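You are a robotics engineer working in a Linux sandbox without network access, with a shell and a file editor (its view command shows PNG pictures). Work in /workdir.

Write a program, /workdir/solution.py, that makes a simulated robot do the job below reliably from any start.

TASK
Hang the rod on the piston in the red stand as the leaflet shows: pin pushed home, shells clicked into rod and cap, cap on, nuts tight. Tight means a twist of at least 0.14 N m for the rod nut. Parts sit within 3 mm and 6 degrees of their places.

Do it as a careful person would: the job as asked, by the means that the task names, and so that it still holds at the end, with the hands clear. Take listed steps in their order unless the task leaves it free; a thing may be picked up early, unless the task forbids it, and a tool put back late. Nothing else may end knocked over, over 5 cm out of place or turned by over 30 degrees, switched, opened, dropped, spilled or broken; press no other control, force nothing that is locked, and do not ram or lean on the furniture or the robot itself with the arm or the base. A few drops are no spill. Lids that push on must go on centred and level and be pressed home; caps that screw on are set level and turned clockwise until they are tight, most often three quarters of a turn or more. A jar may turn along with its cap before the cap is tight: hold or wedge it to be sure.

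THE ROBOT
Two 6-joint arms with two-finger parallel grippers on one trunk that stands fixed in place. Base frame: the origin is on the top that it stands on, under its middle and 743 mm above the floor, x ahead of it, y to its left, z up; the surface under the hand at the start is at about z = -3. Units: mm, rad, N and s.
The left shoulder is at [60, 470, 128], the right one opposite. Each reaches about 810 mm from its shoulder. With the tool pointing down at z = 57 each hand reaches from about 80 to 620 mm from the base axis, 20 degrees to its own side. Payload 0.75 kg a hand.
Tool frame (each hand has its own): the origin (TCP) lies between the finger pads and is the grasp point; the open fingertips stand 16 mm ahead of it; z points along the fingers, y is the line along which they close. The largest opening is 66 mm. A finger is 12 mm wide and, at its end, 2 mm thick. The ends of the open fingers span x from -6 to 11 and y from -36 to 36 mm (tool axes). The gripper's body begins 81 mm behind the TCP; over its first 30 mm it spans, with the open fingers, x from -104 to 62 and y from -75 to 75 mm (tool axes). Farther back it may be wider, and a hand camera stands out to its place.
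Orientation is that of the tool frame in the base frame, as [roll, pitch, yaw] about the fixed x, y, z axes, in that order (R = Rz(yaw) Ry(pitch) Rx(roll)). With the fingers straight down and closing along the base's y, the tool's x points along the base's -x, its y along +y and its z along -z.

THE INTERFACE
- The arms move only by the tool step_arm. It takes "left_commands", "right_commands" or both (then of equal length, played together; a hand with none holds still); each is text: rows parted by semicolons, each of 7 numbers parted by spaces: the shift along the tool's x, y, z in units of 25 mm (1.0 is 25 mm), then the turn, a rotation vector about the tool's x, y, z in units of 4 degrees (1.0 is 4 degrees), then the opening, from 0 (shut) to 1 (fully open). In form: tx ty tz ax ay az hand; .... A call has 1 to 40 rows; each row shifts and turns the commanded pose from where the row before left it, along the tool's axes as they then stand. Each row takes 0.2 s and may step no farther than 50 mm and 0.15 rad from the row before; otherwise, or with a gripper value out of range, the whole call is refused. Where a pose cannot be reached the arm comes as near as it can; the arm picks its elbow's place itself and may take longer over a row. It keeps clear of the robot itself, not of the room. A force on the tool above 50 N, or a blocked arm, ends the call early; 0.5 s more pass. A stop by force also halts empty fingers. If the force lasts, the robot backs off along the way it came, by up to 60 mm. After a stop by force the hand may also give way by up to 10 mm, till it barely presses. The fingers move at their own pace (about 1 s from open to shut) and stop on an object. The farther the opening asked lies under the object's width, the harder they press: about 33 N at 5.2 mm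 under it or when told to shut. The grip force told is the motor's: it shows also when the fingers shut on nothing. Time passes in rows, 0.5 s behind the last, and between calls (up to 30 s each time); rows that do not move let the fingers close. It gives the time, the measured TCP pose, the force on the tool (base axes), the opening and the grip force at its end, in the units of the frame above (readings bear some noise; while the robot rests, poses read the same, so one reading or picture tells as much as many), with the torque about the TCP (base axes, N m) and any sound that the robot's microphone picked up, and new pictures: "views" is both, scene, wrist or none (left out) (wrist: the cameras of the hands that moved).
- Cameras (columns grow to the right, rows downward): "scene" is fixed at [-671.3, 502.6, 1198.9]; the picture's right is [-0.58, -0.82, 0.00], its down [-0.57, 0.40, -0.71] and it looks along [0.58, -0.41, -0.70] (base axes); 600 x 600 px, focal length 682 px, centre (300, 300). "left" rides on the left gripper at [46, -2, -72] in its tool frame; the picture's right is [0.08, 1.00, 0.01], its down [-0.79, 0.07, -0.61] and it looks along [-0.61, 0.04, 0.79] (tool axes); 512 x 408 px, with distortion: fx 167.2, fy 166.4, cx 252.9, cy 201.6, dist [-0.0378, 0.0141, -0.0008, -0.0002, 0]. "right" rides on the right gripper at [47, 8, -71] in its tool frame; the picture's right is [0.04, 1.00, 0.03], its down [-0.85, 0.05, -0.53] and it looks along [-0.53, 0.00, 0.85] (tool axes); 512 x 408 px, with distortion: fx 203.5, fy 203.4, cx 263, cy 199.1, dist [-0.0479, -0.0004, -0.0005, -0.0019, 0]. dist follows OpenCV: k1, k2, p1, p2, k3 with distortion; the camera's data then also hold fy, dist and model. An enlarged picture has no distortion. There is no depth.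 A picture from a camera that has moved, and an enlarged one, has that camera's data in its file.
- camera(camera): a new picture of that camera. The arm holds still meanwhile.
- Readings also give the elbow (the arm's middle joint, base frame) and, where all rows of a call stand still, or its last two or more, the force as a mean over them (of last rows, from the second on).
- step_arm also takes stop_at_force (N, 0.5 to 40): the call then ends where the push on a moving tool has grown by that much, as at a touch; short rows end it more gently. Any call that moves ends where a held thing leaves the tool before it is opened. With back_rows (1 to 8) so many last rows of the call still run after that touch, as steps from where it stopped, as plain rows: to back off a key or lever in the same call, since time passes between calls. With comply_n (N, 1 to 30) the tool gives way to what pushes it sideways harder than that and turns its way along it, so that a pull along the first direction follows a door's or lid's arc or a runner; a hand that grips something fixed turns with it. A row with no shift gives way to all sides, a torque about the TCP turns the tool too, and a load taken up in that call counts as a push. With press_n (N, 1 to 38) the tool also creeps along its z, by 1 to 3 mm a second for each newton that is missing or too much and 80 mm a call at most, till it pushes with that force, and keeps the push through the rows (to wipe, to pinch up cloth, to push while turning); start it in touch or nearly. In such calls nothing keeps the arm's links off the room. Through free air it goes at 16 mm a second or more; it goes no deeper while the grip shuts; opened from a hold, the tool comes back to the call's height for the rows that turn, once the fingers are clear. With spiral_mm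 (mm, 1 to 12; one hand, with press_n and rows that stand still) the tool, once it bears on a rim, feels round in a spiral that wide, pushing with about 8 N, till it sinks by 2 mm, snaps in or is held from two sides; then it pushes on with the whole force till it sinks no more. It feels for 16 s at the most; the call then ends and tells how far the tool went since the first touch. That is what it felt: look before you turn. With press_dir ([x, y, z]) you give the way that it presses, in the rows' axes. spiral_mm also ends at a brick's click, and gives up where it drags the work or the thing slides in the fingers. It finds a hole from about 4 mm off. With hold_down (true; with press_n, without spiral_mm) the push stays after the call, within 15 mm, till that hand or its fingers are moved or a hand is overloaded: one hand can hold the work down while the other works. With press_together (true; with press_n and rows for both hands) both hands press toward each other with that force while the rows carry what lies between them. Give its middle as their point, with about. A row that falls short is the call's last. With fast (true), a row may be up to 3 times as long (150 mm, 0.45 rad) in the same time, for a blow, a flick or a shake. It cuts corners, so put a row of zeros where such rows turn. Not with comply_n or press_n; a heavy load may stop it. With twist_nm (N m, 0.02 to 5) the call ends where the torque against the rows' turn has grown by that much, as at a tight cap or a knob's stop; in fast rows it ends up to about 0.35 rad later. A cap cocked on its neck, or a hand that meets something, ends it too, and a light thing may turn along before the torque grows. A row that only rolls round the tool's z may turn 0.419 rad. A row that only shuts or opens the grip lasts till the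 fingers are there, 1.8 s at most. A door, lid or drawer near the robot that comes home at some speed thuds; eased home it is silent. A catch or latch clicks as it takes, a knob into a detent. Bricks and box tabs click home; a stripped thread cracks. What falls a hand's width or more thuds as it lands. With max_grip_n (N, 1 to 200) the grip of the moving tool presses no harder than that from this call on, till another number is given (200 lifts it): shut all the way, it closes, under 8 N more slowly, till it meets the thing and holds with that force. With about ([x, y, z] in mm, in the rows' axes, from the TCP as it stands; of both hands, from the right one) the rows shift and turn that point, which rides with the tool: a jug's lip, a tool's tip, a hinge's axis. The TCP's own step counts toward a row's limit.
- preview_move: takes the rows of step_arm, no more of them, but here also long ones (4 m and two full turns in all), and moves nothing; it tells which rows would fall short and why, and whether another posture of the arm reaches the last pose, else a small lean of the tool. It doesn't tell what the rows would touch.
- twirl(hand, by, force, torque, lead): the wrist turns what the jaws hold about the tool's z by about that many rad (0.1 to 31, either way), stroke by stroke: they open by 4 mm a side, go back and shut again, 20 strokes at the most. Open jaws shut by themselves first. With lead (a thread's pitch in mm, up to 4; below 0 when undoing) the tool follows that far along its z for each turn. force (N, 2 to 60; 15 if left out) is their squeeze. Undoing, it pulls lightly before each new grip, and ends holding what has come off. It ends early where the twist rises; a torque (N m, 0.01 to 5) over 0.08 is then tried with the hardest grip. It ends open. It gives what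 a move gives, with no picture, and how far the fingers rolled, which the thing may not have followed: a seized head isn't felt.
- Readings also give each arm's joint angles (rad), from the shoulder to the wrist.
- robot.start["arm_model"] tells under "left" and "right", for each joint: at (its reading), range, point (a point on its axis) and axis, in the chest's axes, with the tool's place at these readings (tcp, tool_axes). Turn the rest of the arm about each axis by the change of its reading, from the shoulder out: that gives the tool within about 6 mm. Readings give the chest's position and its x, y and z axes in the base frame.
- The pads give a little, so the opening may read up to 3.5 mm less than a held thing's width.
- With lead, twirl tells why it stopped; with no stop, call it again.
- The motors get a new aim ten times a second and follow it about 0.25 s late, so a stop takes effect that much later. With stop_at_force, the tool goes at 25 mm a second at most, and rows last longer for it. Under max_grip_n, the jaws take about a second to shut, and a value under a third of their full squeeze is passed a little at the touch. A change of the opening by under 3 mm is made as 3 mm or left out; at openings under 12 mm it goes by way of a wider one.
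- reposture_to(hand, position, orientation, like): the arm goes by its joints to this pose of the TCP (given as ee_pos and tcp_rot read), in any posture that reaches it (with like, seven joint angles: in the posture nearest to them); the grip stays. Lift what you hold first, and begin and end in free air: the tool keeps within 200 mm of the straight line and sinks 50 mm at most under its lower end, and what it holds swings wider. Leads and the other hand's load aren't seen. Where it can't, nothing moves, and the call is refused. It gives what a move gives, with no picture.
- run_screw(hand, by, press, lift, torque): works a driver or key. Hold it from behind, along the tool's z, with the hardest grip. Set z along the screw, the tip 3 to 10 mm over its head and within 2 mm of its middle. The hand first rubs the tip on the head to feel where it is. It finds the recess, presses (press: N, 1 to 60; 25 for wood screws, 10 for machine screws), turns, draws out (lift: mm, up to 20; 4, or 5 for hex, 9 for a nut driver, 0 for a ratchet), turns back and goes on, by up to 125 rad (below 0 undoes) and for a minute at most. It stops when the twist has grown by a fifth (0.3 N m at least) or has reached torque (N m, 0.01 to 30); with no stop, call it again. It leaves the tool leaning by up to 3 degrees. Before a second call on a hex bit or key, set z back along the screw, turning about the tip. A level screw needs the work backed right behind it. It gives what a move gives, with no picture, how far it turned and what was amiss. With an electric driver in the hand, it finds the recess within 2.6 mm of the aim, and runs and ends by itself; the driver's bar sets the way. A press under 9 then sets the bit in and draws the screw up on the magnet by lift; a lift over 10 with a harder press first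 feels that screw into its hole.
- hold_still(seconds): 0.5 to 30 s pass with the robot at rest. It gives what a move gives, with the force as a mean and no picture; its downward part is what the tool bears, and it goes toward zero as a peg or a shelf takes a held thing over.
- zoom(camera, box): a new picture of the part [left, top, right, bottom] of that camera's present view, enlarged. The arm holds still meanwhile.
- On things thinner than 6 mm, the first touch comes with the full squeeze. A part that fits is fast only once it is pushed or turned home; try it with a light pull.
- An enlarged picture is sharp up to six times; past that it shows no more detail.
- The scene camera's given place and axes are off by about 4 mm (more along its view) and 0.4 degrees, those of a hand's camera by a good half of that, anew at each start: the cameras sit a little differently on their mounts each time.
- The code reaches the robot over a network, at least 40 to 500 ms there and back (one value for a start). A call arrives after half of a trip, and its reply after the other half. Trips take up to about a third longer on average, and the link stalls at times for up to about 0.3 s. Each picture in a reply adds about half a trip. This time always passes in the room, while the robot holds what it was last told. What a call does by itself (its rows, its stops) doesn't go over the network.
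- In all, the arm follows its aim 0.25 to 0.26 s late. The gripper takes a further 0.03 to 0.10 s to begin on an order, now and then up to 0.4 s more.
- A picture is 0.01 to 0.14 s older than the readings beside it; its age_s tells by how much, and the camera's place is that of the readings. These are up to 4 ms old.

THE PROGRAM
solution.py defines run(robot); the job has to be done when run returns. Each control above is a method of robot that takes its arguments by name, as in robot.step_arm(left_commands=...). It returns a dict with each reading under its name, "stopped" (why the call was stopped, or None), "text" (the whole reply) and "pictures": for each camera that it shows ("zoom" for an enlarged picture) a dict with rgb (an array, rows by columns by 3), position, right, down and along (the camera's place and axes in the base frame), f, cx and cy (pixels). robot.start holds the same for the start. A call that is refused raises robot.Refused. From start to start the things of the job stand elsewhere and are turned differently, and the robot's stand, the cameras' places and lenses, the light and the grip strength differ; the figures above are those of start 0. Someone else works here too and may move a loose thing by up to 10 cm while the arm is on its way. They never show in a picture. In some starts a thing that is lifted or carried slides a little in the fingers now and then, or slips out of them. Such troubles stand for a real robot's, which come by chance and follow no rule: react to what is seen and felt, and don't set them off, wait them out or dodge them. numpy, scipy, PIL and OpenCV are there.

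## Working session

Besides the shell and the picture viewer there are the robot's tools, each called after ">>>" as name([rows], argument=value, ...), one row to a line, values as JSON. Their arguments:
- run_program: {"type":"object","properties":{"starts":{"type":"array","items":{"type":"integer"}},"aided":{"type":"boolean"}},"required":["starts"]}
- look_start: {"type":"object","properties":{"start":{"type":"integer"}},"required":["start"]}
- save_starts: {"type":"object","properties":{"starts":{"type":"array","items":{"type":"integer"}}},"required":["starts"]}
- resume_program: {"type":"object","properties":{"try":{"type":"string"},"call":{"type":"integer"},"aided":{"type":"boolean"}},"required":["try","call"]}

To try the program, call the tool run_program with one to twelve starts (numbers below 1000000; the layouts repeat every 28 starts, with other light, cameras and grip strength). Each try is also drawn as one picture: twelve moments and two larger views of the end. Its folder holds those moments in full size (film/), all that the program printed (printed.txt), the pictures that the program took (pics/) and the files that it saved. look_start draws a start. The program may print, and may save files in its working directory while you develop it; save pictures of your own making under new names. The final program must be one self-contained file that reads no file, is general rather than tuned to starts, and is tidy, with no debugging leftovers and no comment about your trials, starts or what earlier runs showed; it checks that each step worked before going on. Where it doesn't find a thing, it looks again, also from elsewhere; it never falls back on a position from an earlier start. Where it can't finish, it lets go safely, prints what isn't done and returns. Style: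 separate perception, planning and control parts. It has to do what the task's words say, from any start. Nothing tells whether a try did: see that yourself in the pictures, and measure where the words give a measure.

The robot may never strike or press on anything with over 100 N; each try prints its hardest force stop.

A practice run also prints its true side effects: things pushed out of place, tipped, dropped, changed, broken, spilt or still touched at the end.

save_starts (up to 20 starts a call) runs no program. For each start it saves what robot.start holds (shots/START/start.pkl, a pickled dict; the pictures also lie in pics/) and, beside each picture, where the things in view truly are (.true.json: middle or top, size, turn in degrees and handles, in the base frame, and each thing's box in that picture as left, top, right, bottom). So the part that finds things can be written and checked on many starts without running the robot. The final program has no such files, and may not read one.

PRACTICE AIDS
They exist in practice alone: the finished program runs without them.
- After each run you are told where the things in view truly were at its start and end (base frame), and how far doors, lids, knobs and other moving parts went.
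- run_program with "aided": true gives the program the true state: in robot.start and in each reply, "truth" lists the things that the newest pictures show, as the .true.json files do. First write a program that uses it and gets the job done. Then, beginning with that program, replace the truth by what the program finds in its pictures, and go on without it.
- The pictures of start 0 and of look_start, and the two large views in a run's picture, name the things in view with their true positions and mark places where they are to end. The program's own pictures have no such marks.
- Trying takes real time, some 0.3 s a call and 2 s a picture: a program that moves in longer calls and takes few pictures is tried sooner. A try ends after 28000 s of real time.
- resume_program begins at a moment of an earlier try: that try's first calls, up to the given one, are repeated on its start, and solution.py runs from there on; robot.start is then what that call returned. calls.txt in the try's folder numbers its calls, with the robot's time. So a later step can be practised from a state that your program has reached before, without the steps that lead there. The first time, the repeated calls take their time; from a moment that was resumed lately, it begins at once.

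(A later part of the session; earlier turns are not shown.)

```bash
cd /workdir; ls; wc -l src/* 2>/dev/null || wc -l dev/src/*
```

```text
dev
pics
runs
shots
solution.py
src
start0
view
   106 src/00_head.py
   230 src/10_view.py
   114 src/11_shapes.py
   129 src/12_edges.py
   223 src/13_parts.py
   118 src/14_search.py
    83 src/20_kinematics.py
   101 src/21_calibration.py
   193 src/22_space.py
    68 src/23_grasps.py
   181 src/24_planner.py
   119 src/30_arm.py
   107 src/31_hand.py
   236 src/32_cell.py
    98 src/33_scout.py
   124 src/34_handling.py
    82 src/35_nuts.py
   344 src/36_job.py
  2656 total
```

```bash
cd /workdir; cat src/00_head.py src/36_job.py
```

```text
"""Hangs a connecting rod on a piston: rod, pin, shells, cap and nuts.

PERCEPTION  locates the cameras on the bench's own speckle and fits edge models of the parts.
PLANNING    holds the arms' kinematics, their calibration, clearances and the choice of grasps.
CONTROL     drives the soft joints and carries out the leaflet's steps, checking each one.

Lengths are in mm and angles in rad. Poses are 4 x 4 matrices in the base frame.
"""
import contextlib
import copy
import itertools
from collections import namedtuple

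import cv2
import numpy as np
from scipy.optimize import least_squares
from scipy.spatial import ConvexHull
from scipy.spatial.distance import cdist
from scipy.spatial.transform import Rotation

HANDS = ('left', 'right')
EX, EY, EZ = np.eye(3)
DEG = np.pi / 180
MAX_WIDTH = 66.5


class Failed(Exception):
    """A step did not work out."""


def require(condition, complaint):
    if not condition:
        raise Failed(complaint)


def rot(axis, angle):
    """Rotation matrix about the x (0), y (1) or z (2) axis."""
    c, s = np.cos(angle), np.sin(angle)
    i, j = (axis + 1) % 3, (axis + 2) % 3
    R = np.eye(3)
    R[i, i], R[i, j], R[j, i], R[j, j] = c, -s, s, c
    return R


def pose(R=None, p=(0, 0, 0)):
    T = np.eye(4)
    if R is not None:
        T[:3, :3] = R
    T[:3, 3] = p
    return T


def shift(p):
    return pose(None, p)


def turn(axis, angle):
    return pose(rot(axis, angle))


def inv(T):
    return pose(T[:3, :3].T, -T[:3, :3].T @ T[:3, 3])


def apply(T, points):
    return np.asarray(points, float) @ T[:3, :3].T + T[:3, 3]


def twist(x):
    """Pose from a shift and a rotation vector."""
    return pose(cv2.Rodrigues(np.array(x[3:6], float))[0], x[:3])


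def untwist(T):
    return np.r_[T[:3, 3], Rotation.from_matrix(T[:3, :3]).as_rotvec()]


def between(A, B, share):
    """The pose part of the way from A to B."""
    return A @ twist(untwist(inv(A) @ B) * share)


def gap(A, B):
    """Distance and angle between two poses."""
    x = untwist(inv(A) @ B)
    return norm(x[:3]), norm(x[3:])


def norm(v):
    return np.linalg.norm(v, axis=-1)


def unit(v):
    v = np.asarray(v, float)
    return v / np.maximum(norm(v), 1e-12)[..., None]


def wrap(angle):
    return (angle + np.pi) % (2 * np.pi) - np.pi


def frame(z, y, p=(0, 0, 0)):
    """Pose with the given z axis and its y axis as near to y as can be."""
    z = unit(z)
    x = unit(np.cross(y, z))
    return pose(np.column_stack([x, np.cross(z, x), z]), p)
class Job:
    """The leaflet's steps."""

    TRIES = 9
    PIN_FORCE, SHELL_FORCE = 19, 43  # N at the most
    # How far a base may have moved since it was last seen: shifts and turns.
    PLAY = {'stand': (0.1, 0.1, 0.1, 0.001, 0.001, 0.001), 'rod': (0.3, 0.3, 0.2, 0.01, 0.01, 0.02),
            'cap': (1.5, 1.5, 0.5, 0.01, 0.01, 0.03)}

    def __init__(self, robot):
        self.cell = Cell(robot)
        self.kit, self.hands = self.cell.kit, Handler(self.cell)
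        self.planner, self.scout, self.runner = self.hands.planner, self.hands.scout, NutRunner(self.hands)
        self.clicks = 0  # those heard before the present shell went in

    def steps(self):
        """What has to come about, in order, and the call that does it."""
        kit = self.kit
        return [('parts found', self.take_stock),
                ('rod in the piston', self.hang_rod),
                ('pin started', self.start_pin),
                ('pin pushed home', self.drive_pin),
                ('shell clicked into the rod', lambda: self.fit_shell(0, kit.rod, kit.big_end())),
                ('shell clicked into the cap', lambda: self.fit_shell(1, kit.cap, np.eye(4))),
                ('cap on', self.put_cap),
                ('first nut on', lambda: self.start_nut(0)),
                ('second nut on', lambda: self.start_nut(1)),
                *[(f'{which} nut {state}', lambda index=index: self.tighten_nut(index))
                  for state in ('run down', 'tight') for index, which in enumerate(('first', 'second'))],
                ('rod set straight', self.straighten),
                ('pin checked', self.check_pin)]

    def attempt(self, step):
        """Carries out a step. After trouble the hands get clear, and it is begun anew."""
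        for count in range(1, self.TRIES + 1):
            try:
                return step()
            except Failed as trouble:
                print(f'Trouble: {trouble}.')
                self.recover(put_away=count % 3 == 0)
        raise Failed('a step keeps failing')

    def recover(self, put_away):
        for arm in sorted(self.cell.arms, key=lambda arm: bool(arm.held)):
            arm.shunned.append(arm.q)
            with contextlib.suppress(Failed):
                self.hands.get_clear(arm)
                if arm.held and put_away:
                    self.hands.put_away(arm)

    def withdraw(self):
        """Takes both hands well clear of the work."""
        for arm in self.cell.arms * 2:
            with contextlib.suppress(Failed):
                self.cell.travel(arm, arm.home)

    def take_stock(self):
        """Finds the parts, then measures the stand and the kit's size from three sides."""
        cell, stand, views = self.cell, self.kit.stand, []
        self.scout.take_stock()
        for arm in cell.arms:
            if cell.face(arm, [stand], stand.middle(), 220, 0.8):
                views.append(cell.picture(arm, stand.corners()))
        views.append(cell.picture(None, stand.corners()))
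        for doubt in (3, 0.5):
            fit = measure(stand, views, stand.T, doubt * np.array([1, 1, 0.5, 0.001, 0.001, 0.01, 0.005]), 0.5)
            stand.found(fit.T @ shift(stand.shape.middle * (1 - fit.size)))
            self.kit.resize(self.kit.size * fit.size)
        self.scout.find_circlip()

    def present(self, part, goal, point):
        """Brings a part to where its way in begins, with the other hand looking on at a point.

        Returns the arm, and that way as seen from the part's base.
        """
        move, base = self.hands.fetch(part, goal), goal.bases[0]
        self.cell.face(self.cell.other(move.arm), [part, base], point, avoid=move.path @ move.grasp.T)
        return move.arm, inv(base.T) @ move.path

    def measure_base(self, base, points, arm=None):
        """Takes views of some points of a base, and sets them right on it."""
        views = self.cell.pictures(apply(base.T, points), arm)
        fit = measure(base, views, base.T, self.PLAY[base.name], 1., (0, 0, 0))
        base.found(fit.T)
        return fit.views

    def align(self, arm, base, points, doubt):
        """Measures how the held part stands to the base that it goes into."""
        part, views = arm.held, self.measure_base(base, points, arm)
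        spread = doubt * np.repeat([1, min(part.extent / 2400, 0.025)], 3)
        arm.carry(part, measure(part, views, part.T, spread, 0.15, apply(inv(arm.hold), TIP)).T)

    def insert(self, arm, base, points, T, nose, stroke, force, short=5, guided=False):
        """Lines the held part up a stroke away from pose T in its base's frame, and pushes it there.

        If it stays so many mm short, it has caught: it is drawn back and lined up anew.
        """
        for _ in range(4):
            arm.hover(shift(-stroke) @ base.T @ T, nose, unit(stroke))
            self.align(arm, base, points, 0.7)
            arm.hover(shift(-stroke) @ base.T @ T, nose, unit(stroke))
            if arm.feed(base.T @ T, nose, unit(stroke), force, guided) < short:
                return
            arm.relax()
            arm.slide(arm.trail.pop(), 5)
        raise Failed(f'the {arm.held.name} catches on the {base.name}')

    def inspect(self, part, base, points, spread=(1, 1, 1, 0.03, 0.03, 0.03)):
        """Measures how a part that has been let go sits on its base."""
        part.found(part.T, base)
        views = self.measure_base(base, points)
        part.found(measure(part, views, base.T @ part.seat, spread, 0.15, (0, 0, 0)).T, base)

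    def sits(self, part, T, length, angle):
        """Whether a part is out of the hands and within so many mm and degrees of pose T."""
        self.cell.things()
        limits = np.r_[np.broadcast_to(length, 3), np.broadcast_to(angle, 3) * DEG]
        return not self.cell.holder(part) and bool(np.all(np.abs(part.offset(T)) < limits))

    def hang_rod(self):
        kit, k = self.kit, self.kit.size
        rod, stand, nose = kit.rod, kit.stand, np.zeros(3)
        whole, lower = corners((-40, -60, 40), (40, 60, 270)), corners((-35, -40, 35), (35, 40, 200))
        self.scout.make_sure(stand)
        self.scout.make_sure(rod, kit.bore())
        if not self.sits(rod, kit.bore(), 1.5, 4):
            arm, way = self.present(rod, from_above(kit.bore(), 95 * k, [stand]), apply(kit.bore(), 50 * EZ))
            self.align(arm, stand, whole, 2)
            self.insert(arm, stand, whole, raised(way[-1], 35 * k), nose, -49 * k * EZ, 4)
            self.insert(arm, stand, lower, raised(way[-1], -2.5), nose, -34.5 * k * EZ, 8)
            self.hands.let_go(arm, 90)
            self.inspect(rod, stand, lower)
        require(self.sits(rod, kit.bore(), 1.5, 4), "the rod's eye is not in line with the piston's bore")

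    def pin_goal(self, tilt):
        """The pin's way until it has passed half the rod's eye. Where room is short it starts with its tail up."""
        kit = self.kit
        stages = [(-4, 1), (6, 1), (8, 0.65), (10, 0.3), (12, 0), (30, 0)] if tilt else [(-4, 0), (12, 0), (30, 0)]
        return Goal([kit.bore() @ shift([(depth - BOSS_FACE) * kit.size, 0, -2.5 * tilt * share]) @ turn(1, tilt * share)
                     @ shift(-PIN_HALF * kit.size * EX) for depth, share in stages], [kit.stand, kit.rod])

    def pin_is_started(self):
        return self.sits(self.kit.pin, self.kit.bore(), (52 * self.kit.size, 3, 3), 10)

    def pin_shortfall(self):
        """Measures how many mm the pin has yet to go."""
        pin, stand = self.kit.pin, self.kit.stand
        pin.found(self.kit.bore() @ shift(pin.offset(self.kit.bore())[0] * EX))
        tail = pin.offset(stand.T)[0] - PIN_HALF * pin.size
        self.inspect(pin, stand, corners((tail - 10, -35, 12), (0, 35, 70)), (2.5, 0.3, 0.3, 0.001, 0.01, 0.01))
        return -pin.offset(self.kit.bore())[0]

    def start_pin(self):
        kit = self.kit
        pin, stand, scene = kit.pin, kit.stand, corners((-100, -30, 17), (10, 30, 67))
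        self.scout.make_sure(stand)
        goal = self.pin_goal(0)
        tail = np.pad(apply(goal.path[0], pin.outline), ((0, 0), (0, 1)))
        if block_distances(np.array(self.cell.blocks([pin, stand])), tail).min() < 1:
            goal = self.pin_goal(14 * DEG)
        self.scout.make_sure(pin, goal.path[-1], kit.bore())
        if not self.pin_is_started():
            arm, way = self.present(pin, goal, apply(kit.bore(), -40 * EX))
            inward, nose = stand.T[:3, 0], PIN_HALF * kit.size * way[-1][0, :3]
            self.align(arm, stand, scene, 2)
            self.insert(arm, stand, scene, way[1], nose, (way[1][0, 3] - way[0][0, 3] - 2) * inward, self.PIN_FORCE, 3, True)
            for T in way[2:]:
                arm.feed(stand.T @ T, nose, inward, self.PIN_FORCE, guided=True)
            self.hands.let_go(arm)
            self.pin_shortfall()
        require(self.pin_is_started(), 'the pin is not in the bore')

    def drive_pin(self):
        """Pushes on the rim of the pin's end with the shut fingers' corner, until the circlip stops it."""
        self.start_pin()
        kit, k = self.kit, self.kit.size
        pin, stand, bore = kit.pin, kit.stand, kit.bore()
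        inward = bore[:3, 0]
        poses = [(abs(lean - 45) / 20 + abs(roll) / 100, bore @ shift(-PIN_HALF * k * EX) @ turn(0, roll * DEG)
                  @ frame(leaning(1, -lean), side * EY, -7 * k * EZ) @ shift(-TIP + 5 * side * EX))
                 for roll in range(-75, 76, 15) for side in (1, -1) for lean in np.array([22, 30, 40, 50]) + 5 * side]
        plan = self.planner.poke(poses, (pin.offset(bore)[0] - 4) * inward, 0, [pin, stand])
        require(plan, 'no hand can push the pin')
        _, arm, _, (start, end), q = plan[0]
        arm.set_fingers(0)
        self.cell.travel(arm, q)
        self.cell.take_bearings(arm)
        arm.slide(start, 5)
        arm.settle(start, loose=inward)
        arm.push(shift(-1.5 * inward) @ end, inward, self.PIN_FORCE)
        missing = arm.push(shift(2 * inward) @ end, inward, min(arm.effort + 3, self.PIN_FORCE)) - 2
        pin.found(shift(-max(missing, 0) * inward) @ bore)
        arm.relax()
        arm.slide(backed(start, 15))
        require(self.pin_shortfall() < 1.5, 'the pin does not go home')

    def check_pin(self):
        end = apply(self.kit.bore(), -PIN_HALF * self.kit.size * EX)
        arms = sorted(self.cell.arms, key=lambda arm: norm(arm.pose()[:3, 3] - end))
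        any(self.cell.face(arm, [self.kit.pin, self.kit.stand], end) for arm in arms)
        if self.kit.pin.lost or self.pin_shortfall() > 1.5:
            self.drive_pin()

    def choose(self, parts, index, goals):
        """Of two like parts, gives each to the goal that it can reach more easily."""
        if index == 0 and not any(part.lost or part.base or self.cell.holder(part) for part in parts):
            parts[:] = min(itertools.permutations(parts), key=lambda order: sum(
                min(total(self.planner.delivery(*pair)), 2 * Planner.FAIR) for pair in zip(order, goals)))
        self.scout.make_sure(parts[index], goals[index].path[-1])
        return parts[index]

    def shell_goals(self):
        kit = self.kit
        return [from_above(kit.rod.T @ kit.big_end(), 62, [kit.rod]), from_above(kit.cap.T, 40, [kit.cap])]

    def shell_cost(self):
        """How hard it is to set a shell into the cap where that lies."""
        return self.planner.put_cost(self.kit.shells[1], self.shell_goals()[1]) if self.kit.cap.T[2, 2] > 0.95 else np.inf

    def fit_shell(self, index, base, seat):
        kit, link = self.kit, self.cell.link
        scene, nose = apply(seat, corners((-15, -40, -35), (15, 40, 33))), -SHELL_RADIUS * kit.size * EZ
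        for part in (kit.rod, kit.cap):
            self.scout.make_sure(part)
        if base is kit.cap and not self.cell.holder(kit.shells[1]):
            self.hands.arrange(base, self.shell_cost)
        shell = self.choose(kit.shells, index, self.shell_goals())
        if not shell.base:
            self.clicks = link.clicks

        def sits(length, angle):
            return self.sits(shell, base.T @ seat, *((2.5, 8) if self.clicked() else (length, angle)))

        if not sits((1.8, 2, 3), 6):
            arm, way = self.present(shell, self.shell_goals()[index], apply(base.T, seat[:3, 3]))
            self.clicks = link.clicks
            self.align(arm, base, np.vstack([scene, way[0][:3, 3]]), 2)
            arm.hover(raised(base.T @ way[-1], 20), nose, EZ)
            self.align(arm, base, scene, 0.7)
            self.insert(arm, base, scene, way[-1], nose, -5 * EZ, 4, 3)
            self.hands.let_go(arm, 70)
            self.inspect(shell, base, scene)
        require(sits((1.8, 2, 3), 6), f'the shell lies askew in the {base.name}')
        if not self.clicked():
            self.press_shell(shell, base.T @ seat)
            self.inspect(shell, base, scene, (0.5, 0.5, 0.5, 0.02, 0.005, 0.005))
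        require(sits((2.5, 2.5, 0.4), 6), f'the shell has not clicked into the {base.name}')

    def clicked(self):
        return self.cell.link.clicks > self.clicks

    def press_shell(self, shell, T):
        poses = [(abs(lean) / 10, T @ frame(leaning(0, lean), side * EX, leaning(0, lean) * 20.1 * shell.size) @ shift(-TIP))
                 for side in (1, -1) for lean in (0, 10, -10)]
        plan = self.planner.poke(poses, 30 * EZ, 6, [shell.base])
        require(plan, 'no hand can press the shell')
        _, arm, _, (_, end), q = plan[0]
        arm.set_fingers(6)
        self.cell.travel(arm, q)
        arm.slide(raised(end, 5), 5)
        arm.settle(raised(end, 5))
        arm.push(raised(end, -4), -EZ, self.SHELL_FORCE, guided=True, done=lambda: self.clicked() or arm.force > self.SHELL_FORCE)
        arm.relax()
        arm.slide(backed(arm.pose(), 60))

    def put_cap(self):
        kit = self.kit
        cap, rod, nose = kit.cap, kit.rod, np.zeros(3)
        seat, studs = kit.big_end() @ turn(0, np.pi), (STUD_TOP - ROD_LENGTH) * kit.size
        scene = apply(kit.big_end(), corners((-15, -42, -25), (15, 42, 70)))
        self.scout.make_sure(rod)
        self.scout.make_sure(cap, rod.T @ seat)
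        if not self.sits(cap, rod.T @ seat, 1.5, 4):
            arm, way = self.present(cap, from_above(rod.T @ seat, studs + 10, [rod]), apply(rod.T @ seat, -studs * EZ))
            self.align(arm, rod, scene, 2)
            self.insert(arm, rod, scene, raised(way[-1], -2.5), nose, -(studs + 4.5) * EZ, 10)
            self.hands.let_go(arm, 50)
            self.inspect(cap, rod, scene)
        require(self.sits(cap, rod.T @ seat, 1.5, 4), 'the cap does not sit on the rod')
        cap.found(cap.T, rod)

    def nut_goal(self, side):
        """A nut's way onto its stud, with as much of a first turn as a hand can give it there."""
        kit = self.kit
        top = kit.rod.T @ kit.stud(side)
        goals = [Goal([raised(top, 10), *(screwed(top, angle) for angle in np.linspace(0, spin, 4))], [kit.rod, kit.cap])
                 for spin in (2.1, 0.5)]
        return goals[int(self.planner.put_cost(kit.nuts[0], goals[0]) > Planner.FAIR)]

    def start_nut(self, index):
        """Sets a nut on its stud and gives it the first turn."""
        kit, rod, nose = self.kit, self.kit.rod, np.zeros(3)
        self.scout.make_sure(rod)
        goals, thread = [self.nut_goal(side) for side in (-1, 1)], kit.stud(2 * index - 1, STUD_TOP - 5)
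        nut = self.choose(kit.nuts, index, goals)
        if not self.sits(nut, rod.T @ thread, (3, 3, 7), (15, 15, 180)):
            arm, way = self.present(nut, goals[index], goals[index].path[1][:3, 3])
            scene = apply(way[1], corners((-25, -25, -43), (25, 25, 24)))
            self.align(arm, rod, scene, 2)
            self.insert(arm, rod, scene, raised(way[1], -5), nose, -7 * EZ, 6, 6)
            self.align(arm, rod, scene, 0.7)
            self.cell.things()
            require(norm(nut.offset(rod.T @ way[1])[:2]) < 1.1, 'the nut does not go onto its stud')
            self.runner.stroke(arm, nut, arm.pose() @ arm.hold)
            self.runner.look(arm, nut)
        require(self.sits(nut, rod.T @ thread, (3, 3, 7), (15, 15, 180)), 'the nut is not on its stud')
        nut.found(nut.T, rod)

    def tighten_nut(self, index):
        self.start_nut(index)
        self.runner.tighten(self.kit.nuts[index])

    def straighten(self):
        """Turns the rod and the piston back, as tightening the nuts has turned them in the stand."""
        rod, bore = self.kit.rod, self.kit.bore()
        self.scout.make_sure(rod)
        if not self.sits(rod, bore, 3, (4, 4, 2.5)):
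            plan = self.planner.best_take(rod, fitting_grasps(rod))
            require(plan, 'no hand can reach the rod')
            arm = plan[0].arm
            self.hands.approach(rod, plan[0])
            rod.found(self.hands.close_on(arm, rod, rod.T, plan[0].grasp))
            hold = inv(arm.pose()) @ rod.T
            T = bore @ turn(2, -rod.offset(bore)[5]) @ inv(bore) @ arm.pose()
            arm.slide(T, 3)
            arm.settle(T)
            rod.found(arm.pose() @ hold)
            self.hands.let_go(arm, 90)
            self.inspect(rod, self.kit.stand, corners((-35, -40, 35), (35, 40, 200)))
        require(self.sits(rod, bore, 3, (4, 4, 2.5)), 'the rod does not stand straight')


def run(robot):
    job = Job(robot)
    steps = job.steps()
    try:
        job.cell.calibrate()
        while steps:
            job.attempt(steps[0][1])
            steps.pop(0)
    except Failed as trouble:
        job.recover(put_away=True)
        print(f"Gave up, as {trouble}. Not done: {', '.join(name for name, _ in steps)}.")
    job.withdraw()
```

```bash
cd /workdir; cat src/34_handling.py src/33_scout.py src/23_grasps.py
```

```text
class Handler:
    """Picks parts up, passes them from hand to hand and lets them go."""

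    def __init__(self, cell):
        self.cell, self.planner, self.scout = cell, Planner(cell), Scout(cell)

    def sight(self, arm, part, spread):
        """Measures a part's pose as this hand sees it."""
        return measure(part, self.cell.pictures(part.corners(), arm), part.T, spread, 0.6).seen_by(0)

    def close_on(self, arm, part, T, grasp):
        """Shuts the fingers on a part at pose T. Returns the pose into which they have pushed it."""
        tool = T @ grasp.T
        arm.slide(backed(tool, 4), 6)
        arm.settle(backed(tool, 3), tolerance=0.7)
        if part.name == 'nut':
            arm.settle(tool, tolerance=0.4)
        else:
            arm.push(tool, tool[:3, 2], 2.)
        arm.set_fingers(0)
        part.lost = not arm.feels(grasp) and arm.width < grasp.width
        require(arm.feels(grasp), f'the fingers did not close well on the {part.name}')
        off = untwist(shift(-TIP) @ inv(arm.pose()) @ tool @ shift(TIP)) * [1, 0, 1, 0, 1, 0]
        arm.grasp = grasp
        return arm.pose() @ shift(TIP) @ twist(off) @ shift(-TIP) @ inv(grasp.T)

    def approach(self, part, move):
        """Brings the open fingers close to a part, looking at it on the way."""
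        arm = move.arm
        self.cell.travel(arm, move.q)
        arm.set_fingers(move.grasp.width + 2 * Planner.GAP)
        self.cell.take_bearings(arm)
        part.found(self.sight(arm, part, lying_spread(part.T, 3, 6 / part.extent)))
        arm.slide(backed(part.T @ move.grasp.T, 32))
        part.found(self.sight(arm, part, lying_spread(part.T, 1, 2 / part.extent)))

    def pick(self, part, move):
        arm = move.arm
        self.approach(part, move)
        arm.carry(part, self.close_on(arm, part, part.T, move.grasp))
        arm.slide(raised(arm.pose(), Planner.STANDOFF - 10), 6)

    def hand_over(self, part, give, receive):
        giver, taker = give.arm, receive.arm
        self.cell.travel(giver, give.q)
        taker.set_fingers(receive.grasp.width + 2 * Planner.GAP)
        self.cell.travel(taker, receive.q)
        for arm in (giver, taker):
            self.cell.take_bearings(arm)
        T = self.sight(taker, part, np.repeat([3, 0.06], 3))
        giver.carry(part, T)
        taker.slide(backed(T @ receive.grasp.T, 25))
        T = self.sight(taker, part, np.repeat([1, 0.02], 3))
        taker.carry(part, self.close_on(taker, part, T, receive.grasp))
        self.let_go(giver, Planner.STANDOFF)

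    def let_go(self, arm, distance=35, gap_=Planner.GAP):
        """Opens the fingers a little and draws them back."""
        self.cell.things()
        arm.carry(None)
        arm.relax()
        if arm.opening == 0:
            arm.set_fingers(arm.width + 2 * gap_)
        arm.slide(backed(arm.pose(), distance), 6)

    def acquire(self, part, plan):
        """Carries out a plan up to where its last move begins. Returns that move."""
        if not self.cell.holder(part):
            self.pick(part, plan[0])
        if len(plan) > 2:
            self.hand_over(part, *plan[1:3])
        move = plan[-1]
        self.cell.travel(move.arm, move.q)
        self.cell.take_bearings(move.arm)
        require(move.arm.feels(move.grasp), f'the {part.name} has shifted in the fingers')
        return move

    def relocate(self, part, plan):
        """Lays a part down somewhere else."""
        move = self.acquire(part, plan)
        arm, T = move.arm, move.path[-1]
        arm.hover(raised(T, 10), part.shape.middle, EZ)
        arm.feed(raised(T, -2), part.shape.middle, -EZ, 2)
        self.let_go(arm, Planner.STANDOFF)

    def arrange(self, part, cost_onward):
        """Lays a part down anew for as long as that makes it easier to go on."""
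        for _ in range(4):
            cost = cost_onward()
            if cost < Planner.FAIR:
                return
            cost_anew, plan = self.planner.detour(part, cost_onward)
            if cost_anew + 2 >= cost:
                return
            self.relocate(part, plan)

    def fetch(self, part, goal):
        """Brings a part to where its way in begins. Returns the move that puts it in."""
        plan = self.planner.delivery(part, goal)
        if total(plan) > Planner.FAIR:
            self.arrange(part, lambda: total(self.planner.delivery(part, goal)))
            plan = self.planner.delivery(part, goal)
        require(plan, f'no hand can bring the {part.name} to its place')
        return self.acquire(part, plan)

    def put_away(self, arm):
        """Lays down what a hand holds."""
        part = arm.held
        plan = self.planner.detour(part, lambda: 0)[1]
        require(plan, f'there is no place to lay the {part.name} down')
        self.relocate(part, plan)

    def get_clear(self, arm):
        """After trouble: notes whether a hand still holds its part, and draws it back from what it was at."""
        arm.relax()
        if arm.held:
            self.cell.things()
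            arm.held.lost = arm.width < 0.3 * min(arm.grasp.width, 10)
            if arm.held.lost:
                arm.carry(None)
        while arm.held and arm.trail:
            arm.slide(arm.trail.pop(), 5)
        if not arm.held and self.cell.space(arm).clearance(arm.q) < 10:
            self.let_go(arm)
class Scout:
    """Finds the things on the bench, and finds them again when they have gone."""

    REACH = 150  # mm round a place that one look covers

    def __init__(self, cell):
        self.cell, self.kit = cell, cell.kit

    def bodies(self, part):
        """What takes up room on the bench, besides this part."""
        cell = self.cell
        return ([(p.shape, p.T) for p in cell.things() if part not in (p, p.base)] + [(MAST_FOOT, cell.foot)]
                + [(ARM_BASE, shift([*arm.kin.shoulder[:2], 0])) for arm in cell.arms])

    def size_up(self, search, part, sizes=(1.,), slides=(0,)):
        """Finds a large thing and its size; it may stand farther along its y than it first seems."""
        def best(fits):
            return max(fits, key=lambda fit: fit.score * np.sqrt(fit.count))

        T = best(search.candidates(part, part.ways()[:1], self.bodies(part), growth=0.05)).T
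        views, spread = search.best_views(part, T, 10), np.array([3, 0.02 * part.extent, 1, 0.005, 0.005, 0.02, 0.035])
        fit = best(Fit(shape, views, T @ shift(y * EY), spread, 0.5, (0, 0, 0))
                   for shape, y in itertools.product([Shape(*part.solids, size=size) for size in sizes], slides))
        part.resize(fit.shape.size * fit.size)
        fit = measure(part, views, fit.T, 0.4 * spread, 0.5, (0, 0, 0))
        part.resize(part.size * fit.size)
        part.found(fit.T)

    def take_stock(self):
        """Finds what the views of the survey show. The stand gives the size of the whole kit."""
        kit, search = self.kit, Search(self.cell.bench, self.cell.bench.views)
        self.size_up(search, kit.stand)
        self.size_up(search, kit.leaflet, (0.96, 1.07), range(-100, 101, 25))
        kit.resize(kit.stand.size)
        resting_pin = Part('pin on its rest', pin_rest_solids() + pin_solids(PIN_REST_HEIGHT), twins=kit.pin_rest.twins[1:])
        resting_pin.resize(kit.size)
        for part in (kit.rod, kit.cradle, kit.tray, resting_pin, kit.cap, *kit.shells, *kit.nuts):
            ways = part.ways(2) if part in kit.shells else part.ways()[:1]
            fit = search.candidates(part, ways, self.bodies(part), count=5)[0]
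            if fit.score > CLEAR:
                part.found(fit.T)
                if part is resting_pin:
                    kit.pin_rest.found(fit.T)
                    kit.pin.found(fit.T @ shift(PIN_REST_HEIGHT * kit.size * EZ))

    def find_circlip(self):
        """Turns the stand's x toward the circlip. It is looked for in the bore that the scene camera faces."""
        stand, clip = self.kit.stand, Shape(*circlip_solids(), size=self.kit.size)
        facing, averted = sorted((stand.T @ twin for twin in stand.twins),
                                 key=lambda T: -apply(inv(T), self.cell.scene.T[:3, 3])[0])
        view = self.cell.picture(None, apply(facing, clip.corners))
        views = Fit(stand.shape, [view], facing, np.repeat([0.1, 0.001], 3), 1.).views
        stand.found(facing if Fit(clip, views, facing, np.repeat([0.1, 0.001], 3), 0.1).score > SURE else averted)

    def overlook(self, place):
        """Views of the bench round a place, from the scene camera and from the hands' cameras on several sides."""
        cell, area = self.cell, place + corners(*np.outer([-1, 1], [self.REACH, self.REACH, 0]))
        views, sides = [], []
        for arm in sorted(cell.arms, key=lambda arm: (bool(arm.held), norm(arm.kin.shoulder - place))):
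            for _, q in cell.viewpoints(arm, place, 230, 1.1, cell.space(arm, alone=True)):
                side = unit((arm.cal.tool(q) @ arm.cal.seat())[:3, 3] - place)
                if len(sides) < 4 and all(norm(side - other) > 0.4 for other in sides):
                    with contextlib.suppress(Failed):
                        cell.travel(arm, q)
                        if not arm.held:
                            arm.set_fingers(MAX_WIDTH)
                        cell.take_bearings(arm)
                        views += [cell.picture(arm, area)] + [cell.picture(None, area) for _ in range(len(sides) == 0)]
                        sides.append(side)
        return views or [cell.picture(None, area)]

    def confirm(self, part, T):
        """Tests a guess in enlarged pictures."""
        views = self.cell.pictures(apply(T, part.shape.corners))
        fit = Fit(part.shape, views, T, np.maximum(lying_spread(T, 2, 6 / part.extent), np.repeat([1, 0.08], 3)), 0.6)
        return Fit(part.shape, views, fit.T, np.repeat([1, 0.05], 3), 0.6)

    def places(self, near):
        """Spots on the bench to look at: a given one, then all others, the nearest first."""
        grid = np.array([(x, y, self.cell.bench.z) for x in (70, 280, 490) for y in range(-440, 441, 220)])
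        in_leaflet = -block_distances(np.array(part_blocks(self.kit.leaflet)), np.pad(grid + 50 * EZ, ((0, 0), (0, 1))))
        return [np.r_[near[:2], self.cell.bench.z], *sorted(grid[in_leaflet.max(1) < 40], key=lambda p: norm(p - near))]

    def make_sure(self, part, *hints):
        """Looks for a part if it is lost: where it was, at some poses that it may have taken, and all over the bench."""
        if not part.lost:
            return
        near = (self.kit.stand if part.T is None else part).middle()
        guesses = [] if part.T is None else [T for T in (part.T, *hints) if norm(apply(T, part.shape.middle) - near) < 100]
        part.T, part.base = None, None
        for place in self.places(near):
            search = Search(self.cell.bench, self.overlook(place))
            fits = search.candidates(part, part.ways(), self.bodies(part), place, self.REACH, 12)
            fits = [self.confirm(part, T) for T in guesses + [fit.T for fit in fits[:3] if fit.score > FAINT]]
            best, guesses = max(fits, key=lambda fit: merit(part, fit), default=None), []
            if best and merit(part, best) > (CLEAR + SURE) / 2:
                return part.found(best.T)
        raise Failed(f'the {part.name} was not found')
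Grasp = namedtuple('Grasp', 'T width cost')  # the tool's pose in the part's frame


def pinches(part, point, approach, closing, width, cost=0.):
    """The two grasps that put the fingertips at a point of a part, given for size 1."""
    return [Grasp(frame(approach, side * closing, np.array(point) * part.size) @ shift(-TIP), width * part.size, cost)
            for side in (1, -1)]


def all_round(part, grasps):
    """The grasps, on every side on which the part is the same."""
    return [grasp._replace(T=twin @ grasp.T) for grasp in grasps for twin in part.twins]


def leaning(axis, degrees):
    """Straight down, but turned about an axis."""
    return rot(axis, degrees * DEG) @ -EZ


def fitting_grasps(part):
    """Grasps with which a part can be put in its place."""
    if part.name == 'rod':
        groups = [pinches(part, (0, 0, 94), leaning(0, lean), EX, 20.8, lean / 40) for lean in (0, 15, 30)]
    elif part.name == 'pin':
        groups = [pinches(part, 4 * leaning(1, -lean) - 9 * EX, leaning(1, -lean), EY, 2 * PIN_RADIUS, lean / 60)
                  for lean in (0, 10, 20, 30)]
    elif part.name == 'shell':
        groups = [pinches(part, 22.7 * leaning(0, lean), leaning(0, lean), EX, 19, lean / 10) for lean in (0, 15, 30)]
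    elif part.name == 'cap':
        groups = [pinches(part, -24 * EZ, -leaning(0, lean), EX, 20.9, lean / 30) for lean in (0, 20)]
    else:
        groups = [pinches(part, 5.2 * EZ, leaning(0, lean), EX, 12.3, lean / 3) for lean in (0, 6, 12)]
    return sum(groups, [])


def lifting_grasps(part):
    """Further grasps, good for passing a part to the other hand or for putting it down anew."""
    if part.name == 'rod':
        groups = [pinches(part, (-3, 0, 72), leaning(1, 90 + lean), EY, 25.7, abs(lean) / 30) for lean in (0, 20, -15)]
    elif part.name == 'pin':
        groups = [pinches(part, 4 * leaning(1, lean) + 9 * EX, leaning(1, lean), EY, 2 * PIN_RADIUS, cost)
                  for lean, cost in ((15, 0), (30, 0), (45, 1))]
    elif part.name == 'shell':
        groups = [pinches(part, (x, 0, z), leaning(1, lean), EY, 2 * SHELL_RADIUS, 1.)
                  for lean, x, z in ((0, 0, -7), (45, -3.5, -6), (90, -6, -3), (135, -2, -5.5))]
        groups += [pinches(part, (-2, 0, -21.75), -EX, EZ, 2.6, 2.), pinches(part, (0, 20.5, -7), -EZ, EX, 19, 0.5),
                   pinches(part, (0, 21.5, -4), -EZ, EY, 2.4, 3.)]
    elif part.name == 'cap':
        groups = [pinches(part, (0, 27, -17), leaning(0, lean), EX, 20.7, abs(lean) / 60) for lean in (0, -20, -40, 20)]
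        groups += [pinches(part, (-5, 30 * side, -11.8), -EX, EZ, LUG_HEIGHT, 1.) for side in (1, -1)]
    else:
        groups = [pinches(part, 6.5 * EZ + 2.5 * leaning(1, lean), leaning(1, lean), EY, 14.6, 2.) for lean in (45, 90, 135)]
        groups += [pinches(part, 4.5 * EZ, leaning(0, lean), EX, 12.3, lean / 30) for lean in (25, 45)]
    return sum(groups, [])


def backed(T, distance):
    """A tool pose drawn back along the fingers."""
    return T @ shift(-distance * EZ)


def raised(T, height):
    return shift(height * EZ) @ T


def screwed(T, angle):
    """A nut's pose after a clockwise turn on its thread."""
    return T @ pose(rot(2, -angle), -angle / (2 * np.pi) * PITCH * EZ)
```

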